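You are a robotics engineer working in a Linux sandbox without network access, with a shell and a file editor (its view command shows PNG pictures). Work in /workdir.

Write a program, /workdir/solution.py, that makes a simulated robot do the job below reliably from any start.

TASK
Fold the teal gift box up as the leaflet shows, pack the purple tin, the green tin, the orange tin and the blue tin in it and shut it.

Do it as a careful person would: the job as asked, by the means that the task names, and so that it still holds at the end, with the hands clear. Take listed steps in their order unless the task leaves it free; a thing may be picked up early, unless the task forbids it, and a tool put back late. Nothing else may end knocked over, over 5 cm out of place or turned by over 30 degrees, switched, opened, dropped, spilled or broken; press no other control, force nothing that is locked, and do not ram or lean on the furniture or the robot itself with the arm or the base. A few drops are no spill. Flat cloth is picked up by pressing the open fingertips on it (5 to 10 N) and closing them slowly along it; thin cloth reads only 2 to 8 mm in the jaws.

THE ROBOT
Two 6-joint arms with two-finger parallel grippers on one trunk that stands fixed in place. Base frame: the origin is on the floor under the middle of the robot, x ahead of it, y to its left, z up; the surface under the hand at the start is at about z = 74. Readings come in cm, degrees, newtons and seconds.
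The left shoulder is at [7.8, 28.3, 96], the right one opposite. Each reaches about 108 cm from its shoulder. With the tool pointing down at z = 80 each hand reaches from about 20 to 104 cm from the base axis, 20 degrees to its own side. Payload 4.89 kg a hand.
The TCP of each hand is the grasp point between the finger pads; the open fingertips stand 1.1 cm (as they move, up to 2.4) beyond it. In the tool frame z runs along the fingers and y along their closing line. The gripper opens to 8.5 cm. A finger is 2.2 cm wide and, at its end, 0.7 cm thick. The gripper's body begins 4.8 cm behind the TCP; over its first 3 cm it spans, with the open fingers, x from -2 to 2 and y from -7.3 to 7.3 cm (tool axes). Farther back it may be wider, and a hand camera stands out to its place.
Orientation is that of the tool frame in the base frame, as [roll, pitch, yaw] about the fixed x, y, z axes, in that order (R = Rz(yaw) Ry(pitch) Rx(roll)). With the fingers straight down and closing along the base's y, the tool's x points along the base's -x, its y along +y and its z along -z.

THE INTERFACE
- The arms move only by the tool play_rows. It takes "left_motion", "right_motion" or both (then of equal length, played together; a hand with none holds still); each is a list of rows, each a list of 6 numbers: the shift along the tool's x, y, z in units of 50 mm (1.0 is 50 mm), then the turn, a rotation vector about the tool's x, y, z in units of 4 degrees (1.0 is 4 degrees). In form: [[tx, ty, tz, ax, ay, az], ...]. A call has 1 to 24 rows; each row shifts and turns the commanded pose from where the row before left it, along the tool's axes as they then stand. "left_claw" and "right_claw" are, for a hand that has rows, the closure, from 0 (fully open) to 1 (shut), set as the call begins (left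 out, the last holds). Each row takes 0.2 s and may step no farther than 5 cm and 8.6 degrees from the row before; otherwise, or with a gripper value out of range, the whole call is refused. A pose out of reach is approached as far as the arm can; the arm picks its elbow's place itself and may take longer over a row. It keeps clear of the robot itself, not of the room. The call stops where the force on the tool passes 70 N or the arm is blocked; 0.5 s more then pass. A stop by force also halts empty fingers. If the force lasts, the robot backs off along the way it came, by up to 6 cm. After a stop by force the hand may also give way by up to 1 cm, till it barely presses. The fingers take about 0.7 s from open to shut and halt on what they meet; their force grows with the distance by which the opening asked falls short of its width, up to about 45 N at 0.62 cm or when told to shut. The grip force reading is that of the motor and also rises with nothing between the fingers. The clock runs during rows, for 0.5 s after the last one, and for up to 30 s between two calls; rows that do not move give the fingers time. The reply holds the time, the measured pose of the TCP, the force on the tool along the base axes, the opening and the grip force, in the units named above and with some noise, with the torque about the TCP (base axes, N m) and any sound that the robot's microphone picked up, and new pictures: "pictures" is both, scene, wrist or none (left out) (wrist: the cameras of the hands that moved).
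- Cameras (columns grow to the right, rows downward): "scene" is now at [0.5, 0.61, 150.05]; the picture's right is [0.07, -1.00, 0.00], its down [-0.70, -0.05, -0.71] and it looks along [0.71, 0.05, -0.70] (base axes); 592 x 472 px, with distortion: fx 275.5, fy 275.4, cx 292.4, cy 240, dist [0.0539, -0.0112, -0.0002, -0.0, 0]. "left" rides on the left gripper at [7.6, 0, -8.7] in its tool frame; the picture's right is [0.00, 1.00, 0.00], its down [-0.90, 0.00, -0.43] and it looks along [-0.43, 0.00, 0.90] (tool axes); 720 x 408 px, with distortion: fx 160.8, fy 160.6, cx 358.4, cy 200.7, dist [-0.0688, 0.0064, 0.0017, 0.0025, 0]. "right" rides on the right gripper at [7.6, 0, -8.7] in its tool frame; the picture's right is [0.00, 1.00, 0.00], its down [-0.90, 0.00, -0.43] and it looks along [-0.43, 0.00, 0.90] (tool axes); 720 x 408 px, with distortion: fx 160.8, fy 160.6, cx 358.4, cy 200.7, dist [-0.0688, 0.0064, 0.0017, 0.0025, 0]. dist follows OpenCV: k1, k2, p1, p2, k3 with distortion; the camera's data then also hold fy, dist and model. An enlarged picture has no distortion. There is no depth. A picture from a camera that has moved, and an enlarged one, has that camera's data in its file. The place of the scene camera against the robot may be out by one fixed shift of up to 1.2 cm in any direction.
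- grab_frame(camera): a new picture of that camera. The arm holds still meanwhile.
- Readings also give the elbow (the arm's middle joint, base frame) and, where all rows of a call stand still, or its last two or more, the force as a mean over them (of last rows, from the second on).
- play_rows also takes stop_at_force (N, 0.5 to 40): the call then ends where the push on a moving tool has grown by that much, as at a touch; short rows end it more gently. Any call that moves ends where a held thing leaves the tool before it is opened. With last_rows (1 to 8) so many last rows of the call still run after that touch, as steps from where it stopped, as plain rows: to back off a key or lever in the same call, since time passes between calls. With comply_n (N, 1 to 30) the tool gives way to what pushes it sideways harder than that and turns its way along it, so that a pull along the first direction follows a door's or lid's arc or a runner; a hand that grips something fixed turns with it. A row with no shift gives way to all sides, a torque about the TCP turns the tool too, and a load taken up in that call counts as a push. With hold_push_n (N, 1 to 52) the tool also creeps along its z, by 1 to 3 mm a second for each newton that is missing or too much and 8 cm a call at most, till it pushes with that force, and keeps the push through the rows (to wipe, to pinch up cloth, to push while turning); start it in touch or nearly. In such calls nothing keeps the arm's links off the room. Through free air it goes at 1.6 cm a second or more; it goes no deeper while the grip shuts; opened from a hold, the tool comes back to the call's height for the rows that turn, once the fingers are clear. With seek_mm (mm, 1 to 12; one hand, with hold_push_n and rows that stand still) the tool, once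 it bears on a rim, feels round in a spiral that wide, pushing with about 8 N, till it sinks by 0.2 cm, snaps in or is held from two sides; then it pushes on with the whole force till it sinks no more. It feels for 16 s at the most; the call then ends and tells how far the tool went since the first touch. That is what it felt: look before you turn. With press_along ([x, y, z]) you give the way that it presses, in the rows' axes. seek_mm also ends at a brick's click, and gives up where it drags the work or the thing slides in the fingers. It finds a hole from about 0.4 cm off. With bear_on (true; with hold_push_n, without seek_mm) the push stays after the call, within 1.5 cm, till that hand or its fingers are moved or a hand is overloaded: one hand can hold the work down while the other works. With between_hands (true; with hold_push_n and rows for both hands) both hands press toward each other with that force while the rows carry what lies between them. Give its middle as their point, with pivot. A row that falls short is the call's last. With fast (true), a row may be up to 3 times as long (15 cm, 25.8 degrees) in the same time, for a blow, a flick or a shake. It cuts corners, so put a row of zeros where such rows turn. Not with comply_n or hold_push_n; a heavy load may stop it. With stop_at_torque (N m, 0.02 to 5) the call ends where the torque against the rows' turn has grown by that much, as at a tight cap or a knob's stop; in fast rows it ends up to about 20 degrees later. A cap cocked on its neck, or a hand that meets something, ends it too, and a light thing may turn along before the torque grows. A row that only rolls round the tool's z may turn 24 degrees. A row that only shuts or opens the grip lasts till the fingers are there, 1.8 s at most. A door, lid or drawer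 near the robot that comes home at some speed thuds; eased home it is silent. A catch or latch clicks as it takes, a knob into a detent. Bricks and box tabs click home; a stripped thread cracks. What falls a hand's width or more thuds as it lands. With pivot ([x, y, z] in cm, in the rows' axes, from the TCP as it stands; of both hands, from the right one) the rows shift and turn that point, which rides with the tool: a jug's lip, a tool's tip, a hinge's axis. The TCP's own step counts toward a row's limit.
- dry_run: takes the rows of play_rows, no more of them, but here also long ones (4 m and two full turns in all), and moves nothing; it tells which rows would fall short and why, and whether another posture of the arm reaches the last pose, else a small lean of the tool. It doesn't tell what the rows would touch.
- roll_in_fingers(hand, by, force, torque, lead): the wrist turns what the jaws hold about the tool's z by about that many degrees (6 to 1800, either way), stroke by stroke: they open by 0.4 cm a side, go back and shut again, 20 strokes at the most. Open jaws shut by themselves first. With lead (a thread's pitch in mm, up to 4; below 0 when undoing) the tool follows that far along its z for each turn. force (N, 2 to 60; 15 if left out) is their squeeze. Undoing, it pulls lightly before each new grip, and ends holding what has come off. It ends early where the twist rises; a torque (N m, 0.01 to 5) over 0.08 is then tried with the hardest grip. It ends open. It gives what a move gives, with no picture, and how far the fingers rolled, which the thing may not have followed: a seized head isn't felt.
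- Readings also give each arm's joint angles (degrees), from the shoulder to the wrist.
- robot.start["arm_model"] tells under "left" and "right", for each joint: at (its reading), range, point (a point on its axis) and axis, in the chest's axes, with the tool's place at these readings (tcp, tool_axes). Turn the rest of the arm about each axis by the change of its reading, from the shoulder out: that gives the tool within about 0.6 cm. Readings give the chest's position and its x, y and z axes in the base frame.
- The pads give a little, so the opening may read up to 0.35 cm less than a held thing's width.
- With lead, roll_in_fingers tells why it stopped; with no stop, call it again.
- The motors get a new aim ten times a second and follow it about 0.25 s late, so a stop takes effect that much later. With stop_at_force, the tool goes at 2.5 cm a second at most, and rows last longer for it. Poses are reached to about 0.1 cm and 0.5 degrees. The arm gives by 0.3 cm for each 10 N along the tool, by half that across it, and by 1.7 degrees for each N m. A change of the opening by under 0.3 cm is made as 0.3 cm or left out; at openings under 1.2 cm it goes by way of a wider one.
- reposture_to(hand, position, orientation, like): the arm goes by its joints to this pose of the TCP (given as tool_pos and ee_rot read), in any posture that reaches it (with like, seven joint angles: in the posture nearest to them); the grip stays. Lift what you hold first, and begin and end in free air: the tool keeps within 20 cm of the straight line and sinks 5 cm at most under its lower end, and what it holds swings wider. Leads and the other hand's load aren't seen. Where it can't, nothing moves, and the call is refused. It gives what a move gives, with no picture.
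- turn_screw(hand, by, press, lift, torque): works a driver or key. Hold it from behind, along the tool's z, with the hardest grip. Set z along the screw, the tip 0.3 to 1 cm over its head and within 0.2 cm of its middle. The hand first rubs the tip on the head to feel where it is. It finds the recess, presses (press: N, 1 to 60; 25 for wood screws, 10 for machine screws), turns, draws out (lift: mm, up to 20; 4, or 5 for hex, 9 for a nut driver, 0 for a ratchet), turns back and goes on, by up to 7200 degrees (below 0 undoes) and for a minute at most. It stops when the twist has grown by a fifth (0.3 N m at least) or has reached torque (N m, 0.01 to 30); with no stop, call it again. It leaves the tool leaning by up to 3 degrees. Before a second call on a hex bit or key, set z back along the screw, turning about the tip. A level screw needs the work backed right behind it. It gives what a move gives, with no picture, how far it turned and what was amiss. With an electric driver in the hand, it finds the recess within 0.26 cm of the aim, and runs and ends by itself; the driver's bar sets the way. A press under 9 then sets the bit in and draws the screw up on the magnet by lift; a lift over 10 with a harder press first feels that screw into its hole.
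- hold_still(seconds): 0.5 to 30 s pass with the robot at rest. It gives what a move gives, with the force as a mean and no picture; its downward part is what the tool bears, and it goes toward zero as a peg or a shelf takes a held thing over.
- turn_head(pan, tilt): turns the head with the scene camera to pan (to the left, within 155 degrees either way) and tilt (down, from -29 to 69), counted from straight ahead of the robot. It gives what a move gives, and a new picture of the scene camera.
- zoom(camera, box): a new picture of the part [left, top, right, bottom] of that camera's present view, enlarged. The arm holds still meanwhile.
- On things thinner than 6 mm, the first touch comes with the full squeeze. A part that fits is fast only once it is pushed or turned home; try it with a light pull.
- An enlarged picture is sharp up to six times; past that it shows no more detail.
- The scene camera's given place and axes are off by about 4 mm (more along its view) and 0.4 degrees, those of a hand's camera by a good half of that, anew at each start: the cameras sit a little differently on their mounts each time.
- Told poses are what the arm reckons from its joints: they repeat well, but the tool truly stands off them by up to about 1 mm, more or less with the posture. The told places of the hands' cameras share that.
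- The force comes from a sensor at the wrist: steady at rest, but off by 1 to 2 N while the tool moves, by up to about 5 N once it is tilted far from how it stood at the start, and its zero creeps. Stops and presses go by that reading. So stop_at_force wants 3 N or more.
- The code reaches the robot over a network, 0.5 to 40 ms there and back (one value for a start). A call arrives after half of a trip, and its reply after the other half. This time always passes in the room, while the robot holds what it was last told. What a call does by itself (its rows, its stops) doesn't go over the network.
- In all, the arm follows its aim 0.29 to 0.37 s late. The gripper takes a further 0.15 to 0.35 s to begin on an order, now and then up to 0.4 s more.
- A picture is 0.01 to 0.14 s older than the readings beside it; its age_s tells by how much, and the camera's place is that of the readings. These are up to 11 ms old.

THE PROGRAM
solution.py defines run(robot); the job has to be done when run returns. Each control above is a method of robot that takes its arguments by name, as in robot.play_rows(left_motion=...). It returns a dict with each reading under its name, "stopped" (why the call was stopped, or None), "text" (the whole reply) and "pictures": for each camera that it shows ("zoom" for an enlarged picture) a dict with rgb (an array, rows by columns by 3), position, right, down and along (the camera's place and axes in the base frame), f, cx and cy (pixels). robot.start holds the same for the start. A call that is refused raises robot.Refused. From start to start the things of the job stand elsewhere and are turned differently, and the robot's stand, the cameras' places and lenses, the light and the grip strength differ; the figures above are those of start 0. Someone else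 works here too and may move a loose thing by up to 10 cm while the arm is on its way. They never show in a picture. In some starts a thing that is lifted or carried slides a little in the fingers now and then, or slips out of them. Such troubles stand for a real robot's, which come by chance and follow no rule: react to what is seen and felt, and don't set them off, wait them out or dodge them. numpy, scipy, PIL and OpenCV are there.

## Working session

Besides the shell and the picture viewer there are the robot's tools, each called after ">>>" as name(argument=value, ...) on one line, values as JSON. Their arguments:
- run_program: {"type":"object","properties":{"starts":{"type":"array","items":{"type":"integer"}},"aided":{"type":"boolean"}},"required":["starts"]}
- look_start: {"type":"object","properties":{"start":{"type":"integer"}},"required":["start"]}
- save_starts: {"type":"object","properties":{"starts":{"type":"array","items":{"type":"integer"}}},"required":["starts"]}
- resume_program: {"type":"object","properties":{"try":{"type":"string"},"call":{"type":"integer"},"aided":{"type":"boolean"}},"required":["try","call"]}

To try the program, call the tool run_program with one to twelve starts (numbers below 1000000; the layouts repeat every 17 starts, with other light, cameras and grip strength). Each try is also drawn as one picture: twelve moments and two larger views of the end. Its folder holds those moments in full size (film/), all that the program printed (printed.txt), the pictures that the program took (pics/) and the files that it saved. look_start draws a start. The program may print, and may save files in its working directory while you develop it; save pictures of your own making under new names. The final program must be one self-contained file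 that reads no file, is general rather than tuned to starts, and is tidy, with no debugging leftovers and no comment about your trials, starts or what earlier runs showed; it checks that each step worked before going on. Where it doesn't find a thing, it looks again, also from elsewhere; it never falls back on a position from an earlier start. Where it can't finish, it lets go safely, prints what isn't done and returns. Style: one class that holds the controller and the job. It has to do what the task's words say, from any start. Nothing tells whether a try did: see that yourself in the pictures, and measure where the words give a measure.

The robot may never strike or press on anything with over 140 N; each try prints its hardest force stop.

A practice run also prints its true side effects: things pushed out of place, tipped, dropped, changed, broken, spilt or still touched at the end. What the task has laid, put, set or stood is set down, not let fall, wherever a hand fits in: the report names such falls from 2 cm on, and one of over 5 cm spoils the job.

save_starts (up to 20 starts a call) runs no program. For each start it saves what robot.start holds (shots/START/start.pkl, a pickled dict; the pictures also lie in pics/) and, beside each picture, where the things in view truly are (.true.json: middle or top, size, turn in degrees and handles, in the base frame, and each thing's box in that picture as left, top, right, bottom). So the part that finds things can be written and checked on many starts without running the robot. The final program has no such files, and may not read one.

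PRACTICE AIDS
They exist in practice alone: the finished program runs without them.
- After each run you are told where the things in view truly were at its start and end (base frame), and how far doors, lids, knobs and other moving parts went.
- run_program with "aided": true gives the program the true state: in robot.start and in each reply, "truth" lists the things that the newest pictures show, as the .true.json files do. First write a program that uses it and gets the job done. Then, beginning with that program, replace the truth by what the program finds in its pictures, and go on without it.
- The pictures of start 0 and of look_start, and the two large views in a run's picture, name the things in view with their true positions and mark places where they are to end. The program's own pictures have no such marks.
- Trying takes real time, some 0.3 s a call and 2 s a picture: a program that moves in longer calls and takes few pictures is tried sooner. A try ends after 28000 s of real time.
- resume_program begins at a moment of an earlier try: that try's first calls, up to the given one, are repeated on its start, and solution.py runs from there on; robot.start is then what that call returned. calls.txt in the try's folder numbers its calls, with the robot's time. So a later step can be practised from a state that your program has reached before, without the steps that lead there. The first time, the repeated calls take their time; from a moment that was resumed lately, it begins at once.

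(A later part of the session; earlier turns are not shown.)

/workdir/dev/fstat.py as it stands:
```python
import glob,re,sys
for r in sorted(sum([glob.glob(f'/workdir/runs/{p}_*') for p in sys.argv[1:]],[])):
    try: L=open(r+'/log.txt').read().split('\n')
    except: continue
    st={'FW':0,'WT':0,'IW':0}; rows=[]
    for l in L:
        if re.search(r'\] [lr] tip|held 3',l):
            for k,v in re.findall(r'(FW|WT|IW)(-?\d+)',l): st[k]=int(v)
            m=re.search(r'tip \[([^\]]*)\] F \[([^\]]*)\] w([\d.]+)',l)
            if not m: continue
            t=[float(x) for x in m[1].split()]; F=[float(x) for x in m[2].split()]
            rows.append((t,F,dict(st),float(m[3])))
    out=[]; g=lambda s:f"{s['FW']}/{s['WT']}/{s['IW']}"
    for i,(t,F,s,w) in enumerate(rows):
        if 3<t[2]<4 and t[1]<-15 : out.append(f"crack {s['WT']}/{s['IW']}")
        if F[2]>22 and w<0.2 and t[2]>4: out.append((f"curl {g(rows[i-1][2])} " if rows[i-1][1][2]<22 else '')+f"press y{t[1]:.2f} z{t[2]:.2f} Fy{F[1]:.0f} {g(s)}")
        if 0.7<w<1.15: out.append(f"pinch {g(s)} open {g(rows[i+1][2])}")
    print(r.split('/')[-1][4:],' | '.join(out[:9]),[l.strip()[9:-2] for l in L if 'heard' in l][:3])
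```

>>> run_program(starts=[342,343,344,345,346,347,348,349,350,351], aided=false)

```text
start 342: the program ran to its end; ended at 797 s after 379 calls; force stops 0; side effects: none; picture: runs/137_start342/film.png
truly, at the start (base frame, cm): teal gift box middle [74.0, -7.3, 74.1], turned -22.0 degrees; purple tin middle [88.2, -24.9, 75.1], turned -138.0 degrees; teal gift box inside top [74.0, -7.1, 74.3], turned -22.0 degrees; green tin middle [65.0, 29.0, 75.1], turned 8.0 degrees; orange tin middle [77.4, -37.9, 75.1], turned -88.0 degrees; blue tin middle [74.0, 30.8, 75.1], turned 146.0 degrees; teal gift box left lid wing middle [73.4, 16.1, 74.1], turned to 0.0 degrees (shut 90.0, open 0.0); teal gift box left back ear middle [68.5, 6.6, 74.1], turned to 0.0 degrees (shut 90.0, open 0.0); teal gift box lid middle [81.9, 12.3, 74.1], turned to 0.0 degrees (shut 90.0, open 0.0); teal gift box lid flap middle [85.6, 21.4, 74.1], turned to 0.0 degrees (shut 90.0, open 0.0); teal gift box back wall middle [78.0, 2.8, 74.1], turned to -0.0 degrees (shut 90.0, open 0.0); teal gift box left side middle [64.4, -3.4, 74.1], turned to 0.0 degrees (shut 90.0, open 0.0); teal gift box left front ear middle [60.3, -13.6, 74.1], turned to -0.0 degrees (shut 90.0, open 0.0); teal gift box right lid wing middle [90.7, 9.0, 74.1], turned to 0.0 degrees (shut 90.0, open 0.0); teal gift box inner wall middle [68.0, -21.9, 74.1], turned to 0.0 degrees (shut 90.0, open 0.0); teal gift box right back ear middle [87.5, -1.2, 74.1], turned to 0.0 degrees (shut 90.0, open 0.0)
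truly, at the end (base frame, cm): teal gift box middle [71.5, -7.1, 74.1], turned -3.0 degrees; blue tin middle [68.7, -3.7, 75.4], turned 119.0 degrees
truly, parts that move: teal gift box left lid wing turns from 90 (shut) to 0 (open) degrees: 0 at the start, 0 to 158.5 on the way, 93.1 at the end; teal gift box left back ear turns from 90 (shut) to 0 (open) degrees: 0 at the start, -13.5 to 149.3 on the way, 89.3 at the end; teal gift box lid turns from 90 (shut) to 0 (open) degrees: 0 at the start, -0.5 to 93.5 on the way, 93.5 at the end; teal gift box lid flap turns from 90 (shut) to 0 (open) degrees: 0 at the start, 0 to 95.7 on the way, 86 at the end; teal gift box back wall turns from 90 (shut) to 0 (open) degrees: -0 at the start, -0.3 to 87.1 on the way, 87.1 at the end; teal gift box left side turns from 90 (shut) to 0 (open) degrees: 0 at the start, 0 to 140.8 on the way, 89.2 at the end; teal gift box left front ear turns from 90 (shut) to 0 (open) degrees: -0 at the start, -13.5 to 160.2 on the way, 89.5 at the end; teal gift box right lid wing turns from 90 (shut) to 0 (open) degrees: 0 at the start, 0 to 160.9 on the way, 95.1 at the end
The box is folded, packed and shut.

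start 343: the program ran to its end; ended at 670 s after 310 calls; force stops 0; side effects: none; picture: runs/137_start343/film.png
truly, at the start (base frame, cm): teal gift box middle [71.8, -8.5, 74.1], turned -13.0 degrees; purple tin middle [61.8, -35.0, 75.1], turned 94.0 degrees; teal gift box inside top [71.8, -8.3, 74.3], turned -13.0 degrees; green tin middle [78.5, 32.1, 75.1], turned -63.0 degrees; orange tin middle [86.6, -34.6, 75.1], turned -85.0 degrees; blue tin middle [89.0, 24.0, 75.1], turned -32.0 degrees; teal gift box inner wall middle [68.1, -23.8, 74.1], turned to 0.0 degrees (shut 90.0, open 0.0); teal gift box wall top middle [68.7, -21.4, 74.1], turned to -0.0 degrees (shut 90.0, open 0.0); teal gift box lid flap middle [79.0, 21.7, 74.1], turned to 0.0 degrees (shut 90.0, open 0.0); teal gift box left lid wing middle [67.7, 14.5, 74.1], turned to 0.0 degrees (shut 90.0, open 0.0); teal gift box front wall middle [69.3, -19.0, 74.1], turned to -0.0 degrees (shut 90.0, open 0.0); teal gift box right front ear middle [79.3, -21.6, 74.1], turned to -0.0 degrees (shut 90.0, open 0.0); teal gift box lid middle [76.7, 12.1, 74.1], turned to 0.0 degrees (shut 90.0, open 0.0); teal gift box left front ear middle [59.2, -16.8, 74.1], turned to -0.0 degrees (shut 90.0, open 0.0); teal gift box right lid wing middle [85.9, 10.2, 74.1], turned to 0.0 degrees (shut 90.0, open 0.0); teal gift box left back ear middle [64.3, 4.4, 74.1], turned to 0.0 degrees (shut 90.0, open 0.0)
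truly, at the end (base frame, cm): teal gift box middle [71.6, -6.9, 74.1], turned 1.0 degrees; purple tin middle [74.6, -9.7, 75.4], turned 43.0 degrees; blue tin middle [68.3, -3.9, 75.4], turned -67.0 degrees
truly, parts that move: teal gift box inner wall turns from 90 (shut) to 0 (open) degrees: 0 at the start, 0 to 107.3 on the way, 88.2 at the end; teal gift box wall top turns from 90 (shut) to 0 (open) degrees: -0 at the start, -0 to 97.8 on the way, 90.9 at the end; teal gift box lid flap turns from 90 (shut) to 0 (open) degrees: 0 at the start, 0 to 97.1 on the way, 85.2 at the end; teal gift box left lid wing turns from 90 (shut) to 0 (open) degrees: 0 at the start, 0 to 161.2 on the way, 94.7 at the end; teal gift box front wall turns from 90 (shut) to 0 (open) degrees: -0 at the start, -0.2 to 94.8 on the way, 89.3 at the end; teal gift box right front ear turns from 90 (shut) to 0 (open) degrees: -0 at the start, -20.6 to 159 on the way, 89.5 at the end; teal gift box lid turns from 90 (shut) to 0 (open) degrees: 0 at the start, -0.6 to 94.3 on the way, 94.3 at the end; teal gift box left front ear turns from 90 (shut) to 0 (open) degrees: -0 at the start, -19.6 to 160.3 on the way, 89.5 at the end
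The box is folded, packed and shut.

start 344: the program ran to its end; ended at 669 s after 314 calls; force stops 0; side effects: none; picture: runs/137_start344/film.png
truly, at the start (base frame, cm): teal gift box middle [77.3, -8.7, 74.1], turned -1.0 degrees; purple tin middle [77.5, -34.3, 75.1], turned -49.0 degrees; teal gift box inside top [77.3, -8.5, 74.3], turned -1.0 degrees; green tin middle [66.2, 30.1, 75.1], turned 141.0 degrees; orange tin middle [91.8, -32.4, 75.1], turned -51.0 degrees; blue tin middle [75.7, 42.9, 75.1], turned -109.0 degrees; teal gift box left front ear middle [66.8, -19.5, 74.1], turned to -0.0 degrees (shut 90.0, open 0.0); teal gift box inner wall middle [77.0, -24.5, 74.1], turned to 0.0 degrees (shut 90.0, open 0.0); teal gift box wall top middle [77.0, -22.0, 74.1], turned to 0.0 degrees (shut 90.0, open 0.0); teal gift box front wall middle [77.1, -19.5, 74.1], turned to -0.0 degrees (shut 90.0, open 0.0); teal gift box left side middle [67.0, -8.5, 74.1], turned to 0.0 degrees (shut 90.0, open 0.0); teal gift box lid flap middle [78.0, 22.3, 74.1], turned to 0.0 degrees (shut 90.0, open 0.0); teal gift box right front ear middle [87.4, -20.0, 74.1], turned to -0.0 degrees (shut 90.0, open 0.0); teal gift box left lid wing middle [68.4, 12.9, 74.1], turned to 0.0 degrees (shut 90.0, open 0.0); teal gift box lid middle [77.8, 12.4, 74.1], turned to 0.0 degrees (shut 90.0, open 0.0); teal gift box right side middle [87.6, -8.9, 74.1], turned to 0.0 degrees (shut 90.0, open 0.0)
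truly, at the end (base frame, cm): teal gift box middle [71.7, -7.0, 74.1], turned 0.0 degrees; orange tin middle [68.5, -10.0, 75.4], turned -12.0 degrees; blue tin middle [68.6, -3.8, 75.4], turned -155.0 degrees
truly, parts that move: teal gift box left front ear turns from 90 (shut) to 0 (open) degrees: -0 at the start, -23.8 to 163.2 on the way, 89.5 at the end; teal gift box inner wall turns from 90 (shut) to 0 (open) degrees: 0 at the start, 0 to 108.3 on the way, 88.2 at the end; teal gift box wall top turns from 90 (shut) to 0 (open) degrees: 0 at the start, 0 to 97.8 on the way, 90.8 at the end; teal gift box front wall turns from 90 (shut) to 0 (open) degrees: -0 at the start, -0.2 to 95 on the way, 89.3 at the end; teal gift box left side turns from 90 (shut) to 0 (open) degrees: 0 at the start, 0 to 144.5 on the way, 89.3 at the end; teal gift box lid flap turns from 90 (shut) to 0 (open) degrees: 0 at the start, 0 to 95.8 on the way, 85.8 at the end; teal gift box right front ear turns from 90 (shut) to 0 (open) degrees: -0 at the start, -14.5 to 157.5 on the way, 89.5 at the end; teal gift box left lid wing turns from 90 (shut) to 0 (open) degrees: 0 at the start, 0 to 156.6 on the way, 92.2 at the end
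The box is folded, packed and shut.

start 345: the program ran to its end; ended at 728 s after 339 calls; force stops 0; side effects: none; picture: runs/137_start345/film.png
truly, at the start (base frame, cm): teal gift box middle [70.0, -7.3, 74.1], turned 25.0 degrees; purple tin middle [94.2, -32.9, 75.1], turned -11.0 degrees; teal gift box inside top [69.9, -7.1, 74.3], turned 25.0 degrees; green tin middle [82.4, 14.9, 75.1], turned 61.0 degrees; orange tin middle [77.0, -38.0, 75.1], turned -150.0 degrees; blue tin middle [74.1, 25.6, 75.1], turned -112.0 degrees; teal gift box lid flap middle [56.9, 20.8, 74.1], turned to 0.0 degrees (shut 90.0, open 0.0); teal gift box right lid wing middle [69.5, 16.1, 74.1], turned to 0.0 degrees (shut 90.0, open 0.0); teal gift box lid middle [61.1, 11.9, 74.1], turned to -0.0 degrees (shut 90.0, open 0.0); teal gift box left front ear middle [65.3, -21.6, 74.1], turned to -0.0 degrees (shut 90.0, open 0.0); teal gift box inner wall middle [76.6, -21.6, 74.1], turned to 0.0 degrees (shut 90.0, open 0.0); teal gift box left lid wing middle [52.5, 8.2, 74.1], turned to 0.0 degrees (shut 90.0, open 0.0); teal gift box wall top middle [75.6, -19.3, 74.1], turned to -0.0 degrees (shut 90.0, open 0.0); teal gift box right back ear middle [74.8, 6.8, 74.1], turned to 0.0 degrees (shut 90.0, open 0.0); teal gift box back wall middle [65.4, 2.6, 74.1], turned to -0.0 degrees (shut 90.0, open 0.0); teal gift box front wall middle [74.6, -17.1, 74.1], turned to -0.0 degrees (shut 90.0, open 0.0)
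truly, at the end (base frame, cm): teal gift box middle [71.3, -7.0, 74.1], turned 0.0 degrees; orange tin middle [68.2, -10.0, 75.4], turned -108.0 degrees; blue tin middle [67.9, -3.7, 75.4], turned -144.0 degrees
truly, parts that move: teal gift box lid flap turns from 90 (shut) to 0 (open) degrees: 0 at the start, 0 to 97 on the way, 85.8 at the end; teal gift box right lid wing turns from 90 (shut) to 0 (open) degrees: 0 at the start, 0 to 161.7 on the way, 95.6 at the end; teal gift box lid turns from 90 (shut) to 0 (open) degrees: -0 at the start, -0.5 to 93.6 on the way, 93.6 at the end; teal gift box left front ear turns from 90 (shut) to 0 (open) degrees: -0 at the start, -14.9 to 160.4 on the way, 89.5 at the end; teal gift box inner wall turns from 90 (shut) to 0 (open) degrees: 0 at the start, 0 to 108.3 on the way, 88.3 at the end; teal gift box left lid wing turns from 90 (shut) to 0 (open) degrees: 0 at the start, 0 to 158.3 on the way, 92.6 at the end; teal gift box wall top turns from 90 (shut) to 0 (open) degrees: -0 at the start, -0 to 97.8 on the way, 90.8 at the end; teal gift box right back ear turns from 90 (shut) to 0 (open) degrees: 0 at the start, -13.7 to 148.2 on the way, 85 at the end
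The box is folded, packed and shut.

start 346: the program ran to its end; ended at 679 s after 317 calls; force stops 0; side effects: none; picture: runs/137_start346/film.png
truly, at the start (base frame, cm): teal gift box middle [75.9, -8.5, 74.1], turned -12.0 degrees; purple tin middle [87.0, -31.4, 75.1], turned 160.0 degrees; teal gift box inside top [75.9, -8.3, 74.3], turned -12.0 degrees; green tin middle [78.2, 30.9, 75.1], turned -116.0 degrees; orange tin middle [81.7, -48.0, 75.1], turned 165.0 degrees; blue tin middle [89.3, 31.8, 75.1], turned -173.0 degrees; teal gift box inner wall middle [72.5, -23.9, 74.1], turned to 0.0 degrees (shut 90.0, open 0.0); teal gift box wall top middle [73.1, -21.5, 74.1], turned to 0.0 degrees (shut 90.0, open 0.0); teal gift box front wall middle [73.6, -19.1, 74.1], turned to -0.0 degrees (shut 90.0, open 0.0); teal gift box left front ear middle [63.5, -17.1, 74.1], turned to -0.0 degrees (shut 90.0, open 0.0); teal gift box right front ear middle [83.6, -21.4, 74.1], turned to -0.0 degrees (shut 90.0, open 0.0); teal gift box left side middle [65.8, -6.3, 74.1], turned to 0.0 degrees (shut 90.0, open 0.0); teal gift box left lid wing middle [71.2, 14.4, 74.1], turned to 0.0 degrees (shut 90.0, open 0.0); teal gift box right side middle [86.0, -10.6, 74.1], turned to 0.0 degrees (shut 90.0, open 0.0); teal gift box left back ear middle [68.1, 4.2, 74.1], turned to 0.0 degrees (shut 90.0, open 0.0); teal gift box lid middle [80.3, 12.2, 74.1], turned to 0.0 degrees (shut 90.0, open 0.0)
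truly, at the end (base frame, cm): teal gift box middle [76.5, -6.9, 74.1], turned 1.0 degrees; blue tin middle [73.2, -3.7, 75.4], turned 149.0 degrees
truly, parts that move: teal gift box inner wall turns from 90 (shut) to 0 (open) degrees: 0 at the start, 0 to 108.5 on the way, 87.9 at the end; teal gift box wall top turns from 90 (shut) to 0 (open) degrees: 0 at the start, 0 to 97.9 on the way, 91.2 at the end; teal gift box front wall turns from 90 (shut) to 0 (open) degrees: -0 at the start, -0.2 to 93.9 on the way, 89.3 at the end; teal gift box left front ear turns from 90 (shut) to 0 (open) degrees: -0 at the start, -12.6 to 162.5 on the way, 89.5 at the end; teal gift box right front ear turns from 90 (shut) to 0 (open) degrees: -0 at the start, -23.2 to 159.6 on the way, 89.5 at the end; teal gift box left side turns from 90 (shut) to 0 (open) degrees: 0 at the start, 0 to 140.4 on the way, 89.4 at the end; teal gift box left lid wing turns from 90 (shut) to 0 (open) degrees: 0 at the start, 0 to 159.6 on the way, 93.4 at the end; teal gift box right side turns from 90 (shut) to 0 (open) degrees: 0 at the start, 0 to 144.3 on the way, 89.2 at the end
The box is folded, packed and shut.

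start 347: the program ran to its end; ended at 787 s after 388 calls; force stops 0; side effects: none; picture: runs/137_start347/film.png
truly, at the start (base frame, cm): teal gift box middle [73.6, 7.1, 74.1], turned -48.0 degrees; purple tin middle [68.8, -32.4, 75.1], turned -25.0 degrees; teal gift box inside top [73.7, 7.2, 74.3], turned -48.0 degrees; green tin middle [74.9, 33.3, 75.1], turned -111.0 degrees; orange tin middle [73.7, -17.5, 75.1], turned 115.0 degrees; blue tin middle [87.8, 41.2, 75.1], turned -176.0 degrees; teal gift box right front ear middle [72.2, -7.9, 74.1], turned to -0.0 degrees (shut 90.0, open 0.0); teal gift box inner wall middle [61.9, -3.4, 74.1], turned to 0.0 degrees (shut 90.0, open 0.0); teal gift box left back ear middle [74.8, 22.0, 74.1], turned to 0.0 degrees (shut 90.0, open 0.0); teal gift box wall top middle [63.7, -1.7, 74.1], turned to -0.0 degrees (shut 90.0, open 0.0); teal gift box front wall middle [65.5, -0.1, 74.1], turned to -0.0 degrees (shut 90.0, open 0.0); teal gift box left side middle [66.8, 14.8, 74.1], turned to 0.0 degrees (shut 90.0, open 0.0); teal gift box left lid wing middle [83.4, 28.4, 74.1], turned to 0.0 degrees (shut 90.0, open 0.0); teal gift box right side middle [80.5, -0.6, 74.1], turned to 0.0 degrees (shut 90.0, open 0.0); teal gift box left front ear middle [58.5, 7.5, 74.1], turned to -0.0 degrees (shut 90.0, open 0.0); teal gift box back wall middle [81.7, 14.3, 74.1], turned to -0.0 degrees (shut 90.0, open 0.0)
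truly, at the end (base frame, cm): teal gift box middle [71.6, -7.1, 74.1], turned -1.0 degrees; blue tin middle [68.4, -3.6, 75.4], turned 139.0 degrees
truly, parts that move: teal gift box right front ear turns from 90 (shut) to 0 (open) degrees: -0 at the start, -20.1 to 159.3 on the way, 89.5 at the end; teal gift box inner wall turns from 90 (shut) to 0 (open) degrees: 0 at the start, 0 to 109.1 on the way, 87.4 at the end; teal gift box left back ear turns from 90 (shut) to 0 (open) degrees: 0 at the start, -14.5 to 148 on the way, 89.3 at the end; teal gift box wall top turns from 90 (shut) to 0 (open) degrees: -0 at the start, -0 to 97.7 on the way, 91.6 at the end; teal gift box front wall turns from 90 (shut) to 0 (open) degrees: -0 at the start, -0.2 to 95.2 on the way, 89.3 at the end; teal gift box left side turns from 90 (shut) to 0 (open) degrees: 0 at the start, 0 to 141.3 on the way, 89.4 at the end; teal gift box left lid wing turns from 90 (shut) to 0 (open) degrees: 0 at the start, 0 to 159.8 on the way, 94.3 at the end; teal gift box right side turns from 90 (shut) to 0 (open) degrees: 0 at the start, 0 to 143.2 on the way, 89.4 at the end
The box is folded, packed and shut.

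start 348: the program ran to its end; ended at 755 s after 354 calls; force stops 0; side effects: none; picture: runs/137_start348/film.png
truly, at the start (base frame, cm): teal gift box middle [79.2, -15.4, 74.1], turned 22.0 degrees; purple tin middle [68.2, -38.1, 75.1], turned -109.0 degrees; teal gift box inside top [79.1, -15.3, 74.3], turned 22.0 degrees; green tin middle [70.5, 23.7, 75.1], turned 29.0 degrees; orange tin middle [93.5, -38.6, 75.1], turned -25.0 degrees; blue tin middle [81.1, 29.7, 75.1], turned 25.0 degrees; teal gift box left front ear middle [73.7, -29.5, 74.1], turned to -0.0 degrees (shut 90.0, open 0.0); teal gift box lid flap middle [67.8, 13.4, 74.1], turned to 0.0 degrees (shut 90.0, open 0.0); teal gift box left side middle [69.6, -19.2, 74.1], turned to 0.0 degrees (shut 90.0, open 0.0); teal gift box left lid wing middle [62.6, 1.0, 74.1], turned to 0.0 degrees (shut 90.0, open 0.0); teal gift box left back ear middle [65.7, -9.2, 74.1], turned to 0.0 degrees (shut 90.0, open 0.0); teal gift box lid middle [71.4, 4.2, 74.1], turned to 0.0 degrees (shut 90.0, open 0.0); teal gift box front wall middle [83.2, -25.5, 74.1], turned to -0.0 degrees (shut 90.0, open 0.0); teal gift box wall top middle [84.1, -27.8, 74.1], turned to 0.0 degrees (shut 90.0, open 0.0); teal gift box right lid wing middle [80.0, 7.9, 74.1], turned to 0.0 degrees (shut 90.0, open 0.0); teal gift box inner wall middle [85.0, -30.1, 74.1], turned to 0.0 degrees (shut 90.0, open 0.0)
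truly, at the end (base frame, cm): teal gift box middle [71.2, -7.0, 74.1], turned 0.0 degrees; blue tin middle [68.1, -3.8, 75.4], turned -11.0 degrees
truly, parts that move: teal gift box left front ear turns from 90 (shut) to 0 (open) degrees: -0 at the start, -16.2 to 160.4 on the way, 89.5 at the end; teal gift box lid flap turns from 90 (shut) to 0 (open) degrees: 0 at the start, 0 to 95.6 on the way, 85.9 at the end; teal gift box left side turns from 90 (shut) to 0 (open) degrees: 0 at the start, 0 to 141.7 on the way, 89.2 at the end; teal gift box left lid wing turns from 90 (shut) to 0 (open) degrees: 0 at the start, 0 to 159.7 on the way, 93.7 at the end; teal gift box left back ear turns from 90 (shut) to 0 (open) degrees: 0 at the start, -16.1 to 150.1 on the way, 89.3 at the end; teal gift box lid turns from 90 (shut) to 0 (open) degrees: 0 at the start, -0.5 to 93.6 on the way, 93.6 at the end; teal gift box front wall turns from 90 (shut) to 0 (open) degrees: -0 at the start, -0.2 to 93 on the way, 89.3 at the end; teal gift box wall top turns from 90 (shut) to 0 (open) degrees: 0 at the start, 0 to 97.7 on the way, 90 at the end
The box is folded, packed and shut.

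start 349: the program ran to its end; ended at 691 s after 315 calls; force stops 0; side effects: none; picture: runs/137_start349/film.png
truly, at the start (base frame, cm): teal gift box middle [73.8, 3.3, 74.1], turned 172.0 degrees; purple tin middle [80.6, -37.0, 75.1], turned 118.0 degrees; teal gift box inside top [73.8, 3.1, 74.3], turned 172.0 degrees; green tin middle [77.3, 30.3, 75.1], turned -110.0 degrees; orange tin middle [68.4, -39.8, 75.1], turned 86.0 degrees; blue tin middle [95.5, 27.4, 75.1], turned -130.0 degrees; teal gift box right front ear middle [65.1, 15.7, 74.1], turned to -0.0 degrees (shut 90.0, open 0.0); teal gift box inner wall middle [76.0, 18.9, 74.1], turned to 0.0 degrees (shut 90.0, open 0.0); teal gift box wall top middle [75.6, 16.5, 74.1], turned to -0.0 degrees (shut 90.0, open 0.0); teal gift box lid flap middle [69.5, -27.4, 74.1], turned to 0.0 degrees (shut 90.0, open 0.0); teal gift box front wall middle [75.3, 14.0, 74.1], turned to -0.0 degrees (shut 90.0, open 0.0); teal gift box right side middle [63.6, 4.7, 74.1], turned to 0.0 degrees (shut 90.0, open 0.0); teal gift box right lid wing middle [61.6, -16.6, 74.1], turned to 0.0 degrees (shut 90.0, open 0.0); teal gift box lid middle [70.9, -17.6, 74.1], turned to 0.0 degrees (shut 90.0, open 0.0); teal gift box left front ear middle [85.5, 12.8, 74.1], turned to -0.0 degrees (shut 90.0, open 0.0); teal gift box left lid wing middle [80.1, -19.2, 74.1], turned to 0.0 degrees (shut 90.0, open 0.0)
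truly, at the end (base frame, cm): teal gift box middle [71.7, 7.3, 74.1], turned -179.0 degrees; purple tin middle [74.8, 4.3, 75.4], turned 71.0 degrees; teal gift box inside top [71.7, 7.1, 74.3], turned -179.0 degrees; green tin middle [74.9, 10.5, 75.4], turned -55.0 degrees; orange tin middle [68.5, 3.8, 75.4], turned 130.0 degrees; blue tin middle [68.5, 10.2, 75.4], turned -165.0 degrees
truly, parts that move: teal gift box right front ear turns from 90 (shut) to 0 (open) degrees: -0 at the start, -23.9 to 161 on the way, 89.5 at the end; teal gift box inner wall turns from 90 (shut) to 0 (open) degrees: 0 at the start, 0 to 108.7 on the way, 88.8 at the end; teal gift box wall top turns from 90 (shut) to 0 (open) degrees: -0 at the start, -0 to 97.7 on the way, 90.3 at the end; teal gift box lid flap turns from 90 (shut) to 0 (open) degrees: 0 at the start, 0 to 96.9 on the way, 85.6 at the end; teal gift box front wall turns from 90 (shut) to 0 (open) degrees: -0 at the start, -0.2 to 92.8 on the way, 89.3 at the end; teal gift box right side turns from 90 (shut) to 0 (open) degrees: 0 at the start, 0 to 144.5 on the way, 89.3 at the end; teal gift box right lid wing turns from 90 (shut) to 0 (open) degrees: 0 at the start, 0 to 161.3 on the way, 95.4 at the end; teal gift box lid turns from 90 (shut) to 0 (open) degrees: 0 at the start, -0.5 to 93.9 on the way, 93.9 at the end
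The box is folded, packed and shut.

start 350: the program ran to its end; ended at 633 s after 294 calls; force stops 0; side effects: none; picture: runs/137_start350/film.png
truly, at the start (base frame, cm): teal gift box middle [74.5, -9.8, 74.1], turned 9.0 degrees; purple tin middle [76.2, -33.6, 75.1], turned -42.0 degrees; teal gift box inside top [74.5, -9.6, 74.3], turned 9.0 degrees; green tin middle [87.7, 28.8, 75.1], turned 72.0 degrees; orange tin middle [87.8, -34.6, 75.1], turned 175.0 degrees; blue tin middle [90.6, 18.8, 75.1], turned -74.0 degrees; teal gift box left lid wing middle [62.0, 10.0, 74.1], turned to 0.0 degrees (shut 90.0, open 0.0); teal gift box lid middle [71.3, 11.1, 74.1], turned to 0.0 degrees (shut 90.0, open 0.0); teal gift box lid flap middle [69.9, 20.9, 74.1], turned to 0.0 degrees (shut 90.0, open 0.0); teal gift box left back ear middle [62.7, -0.7, 74.1], turned to 0.0 degrees (shut 90.0, open 0.0); teal gift box back wall middle [72.9, 1.0, 74.1], turned to -0.0 degrees (shut 90.0, open 0.0); teal gift box right lid wing middle [80.5, 12.8, 74.1], turned to 0.0 degrees (shut 90.0, open 0.0); teal gift box right back ear middle [83.1, 2.4, 74.1], turned to 0.0 degrees (shut 90.0, open 0.0); teal gift box left front ear middle [66.0, -22.2, 74.1], turned to -0.0 degrees (shut 90.0, open 0.0); teal gift box left side middle [64.3, -11.3, 74.1], turned to 0.0 degrees (shut 90.0, open 0.0); teal gift box inner wall middle [76.9, -25.3, 74.1], turned to 0.0 degrees (shut 90.0, open 0.0)
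truly, at the end (base frame, cm): teal gift box middle [71.9, -7.0, 74.1], turned 1.0 degrees; purple tin middle [75.2, -10.0, 75.4], turned -93.0 degrees; teal gift box inside top [71.9, -6.8, 74.3], turned 1.0 degrees; green tin middle [75.0, -3.4, 75.4], turned 127.0 degrees; orange tin middle [68.6, -10.1, 75.4], turned -144.0 degrees; blue tin middle [68.6, -3.9, 75.4], turned -88.0 degrees
truly, parts that move: teal gift box left lid wing turns from 90 (shut) to 0 (open) degrees: 0 at the start, 0 to 159.2 on the way, 93.6 at the end; teal gift box lid turns from 90 (shut) to 0 (open) degrees: 0 at the start, -0.7 to 93.2 on the way, 93.2 at the end; teal gift box lid flap turns from 90 (shut) to 0 (open) degrees: 0 at the start, 0 to 95.3 on the way, 86.2 at the end; teal gift box left back ear turns from 90 (shut) to 0 (open) degrees: 0 at the start, -13.3 to 149.9 on the way, 89.3 at the end; teal gift box back wall turns from 90 (shut) to 0 (open) degrees: -0 at the start, -0.3 to 87.1 on the way, 87.1 at the end; teal gift box right lid wing turns from 90 (shut) to 0 (open) degrees: 0 at the start, 0 to 162.5 on the way, 96.1 at the end; teal gift box right back ear turns from 90 (shut) to 0 (open) degrees: 0 at the start, -14.4 to 147.9 on the way, 84.6 at the end; teal gift box left front ear turns from 90 (shut) to 0 (open) degrees: -0 at the start, -13.3 to 162 on the way, 89.5 at the end
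The box is folded, packed and shut.

start 351: the program ran to its end; ended at 723 s after 343 calls; force stops 0; side effects: none; picture: runs/137_start351/film.png
truly, at the start (base frame, cm): teal gift box middle [78.5, -9.0, 74.1], turned 14.0 degrees; purple tin middle [81.8, -32.9, 75.1], turned 172.0 degrees; teal gift box inside top [78.4, -8.9, 74.3], turned 14.0 degrees; green tin middle [71.9, 29.6, 75.1], turned 26.0 degrees; orange tin middle [73.7, -35.8, 75.1], turned 120.0 degrees; blue tin middle [88.8, 32.5, 75.1], turned 161.0 degrees; teal gift box lid flap middle [70.7, 21.0, 74.1], turned to 0.0 degrees (shut 90.0, open 0.0); teal gift box left lid wing middle [64.1, 9.4, 74.1], turned to 0.0 degrees (shut 90.0, open 0.0); teal gift box lid middle [73.2, 11.4, 74.1], turned to 0.0 degrees (shut 90.0, open 0.0); teal gift box left back ear middle [65.8, -1.2, 74.1], turned to 0.0 degrees (shut 90.0, open 0.0); teal gift box right lid wing middle [82.2, 14.1, 74.1], turned to 0.0 degrees (shut 90.0, open 0.0); teal gift box back wall middle [75.8, 1.5, 74.1], turned to -0.0 degrees (shut 90.0, open 0.0); teal gift box left front ear middle [71.2, -22.3, 74.1], turned to -0.0 degrees (shut 90.0, open 0.0); teal gift box left side middle [68.5, -11.6, 74.1], turned to 0.0 degrees (shut 90.0, open 0.0); teal gift box right back ear middle [85.7, 4.0, 74.1], turned to 0.0 degrees (shut 90.0, open 0.0); teal gift box front wall middle [81.2, -19.5, 74.1], turned to -0.0 degrees (shut 90.0, open 0.0)
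truly, at the end (base frame, cm): teal gift box middle [76.2, -6.9, 74.1], turned 1.0 degrees; blue tin middle [73.1, -3.8, 75.4], turned 125.0 degrees
truly, parts that move: teal gift box lid flap turns from 90 (shut) to 0 (open) degrees: 0 at the start, 0 to 96.3 on the way, 85.8 at the end; teal gift box left lid wing turns from 90 (shut) to 0 (open) degrees: 0 at the start, 0 to 159.5 on the way, 93.4 at the end; teal gift box lid turns from 90 (shut) to 0 (open) degrees: 0 at the start, -0.6 to 93.6 on the way, 93.6 at the end; teal gift box left back ear turns from 90 (shut) to 0 (open) degrees: 0 at the start, -13.7 to 150.3 on the way, 89.3 at the end; teal gift box right lid wing turns from 90 (shut) to 0 (open) degrees: 0 at the start, 0 to 162.8 on the way, 96.2 at the end; teal gift box back wall turns from 90 (shut) to 0 (open) degrees: -0 at the start, -0.3 to 87.1 on the way, 87.1 at the end; teal gift box left front ear turns from 90 (shut) to 0 (open) degrees: -0 at the start, -13.7 to 160.4 on the way, 89.5 at the end; teal gift box left side turns from 90 (shut) to 0 (open) degrees: 0 at the start, 0 to 140.9 on the way, 89.3 at the end
The box is folded, packed and shut.
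```

```bash
cd /workdir; python3 dev/ends.py 137; python3 dev/fstat.py 137; cat dev/ends.py
```

```text
import sys, json, glob, os, importlib.util, numpy as np
from PIL import Image, ImageDraw
spec=importlib.util.spec_from_file_location('S','/workdir/dev/old/final_v2.py'); S=importlib.util.module_from_spec(spec); spec.loader.exec_module(S)
tiles=[]
for run in sorted(glob.glob(f'/workdir/runs/{sys.argv[1]}_*')):
    zs=sorted(glob.glob(run+'/pics/*_zoom.png'))
    hands=len([f for f in glob.glob(run+'/pics/*.png') if f.endswith(('left.png','right.png'))])-5
    for f in (zs[-3],zs[-1]):
        im=Image.open(f).convert('RGB'); a=np.array(im); m=S.teal_mask(a)
        import cv2
        n,lab,st,c=cv2.connectedComponentsWithStats(cv2.dilate(m.astype(np.uint8),np.ones((9,9))))
        x,y,w,h,_=st[1+st[1:,4].argmax()]; s=max(w,h*4/3)*0.56; cx,cy=x+w/2,y+h/2
        im=im.crop((cx-s,cy-s*.75,cx+s,cy+s*.75)).resize((256,192),Image.LANCZOS)
        ImageDraw.Draw(im).text((3,3),run[-3:]+f' looks{hands//2}',fill=(255,255,0)); tiles.append(im)
W=Image.new('RGB',(256*6,192*((len(tiles)+5)//6)))
for k,t in enumerate(tiles): W.paste(t,((k%6)*256,(k//6)*192))
W.save('/workdir/pics/a.png')
```

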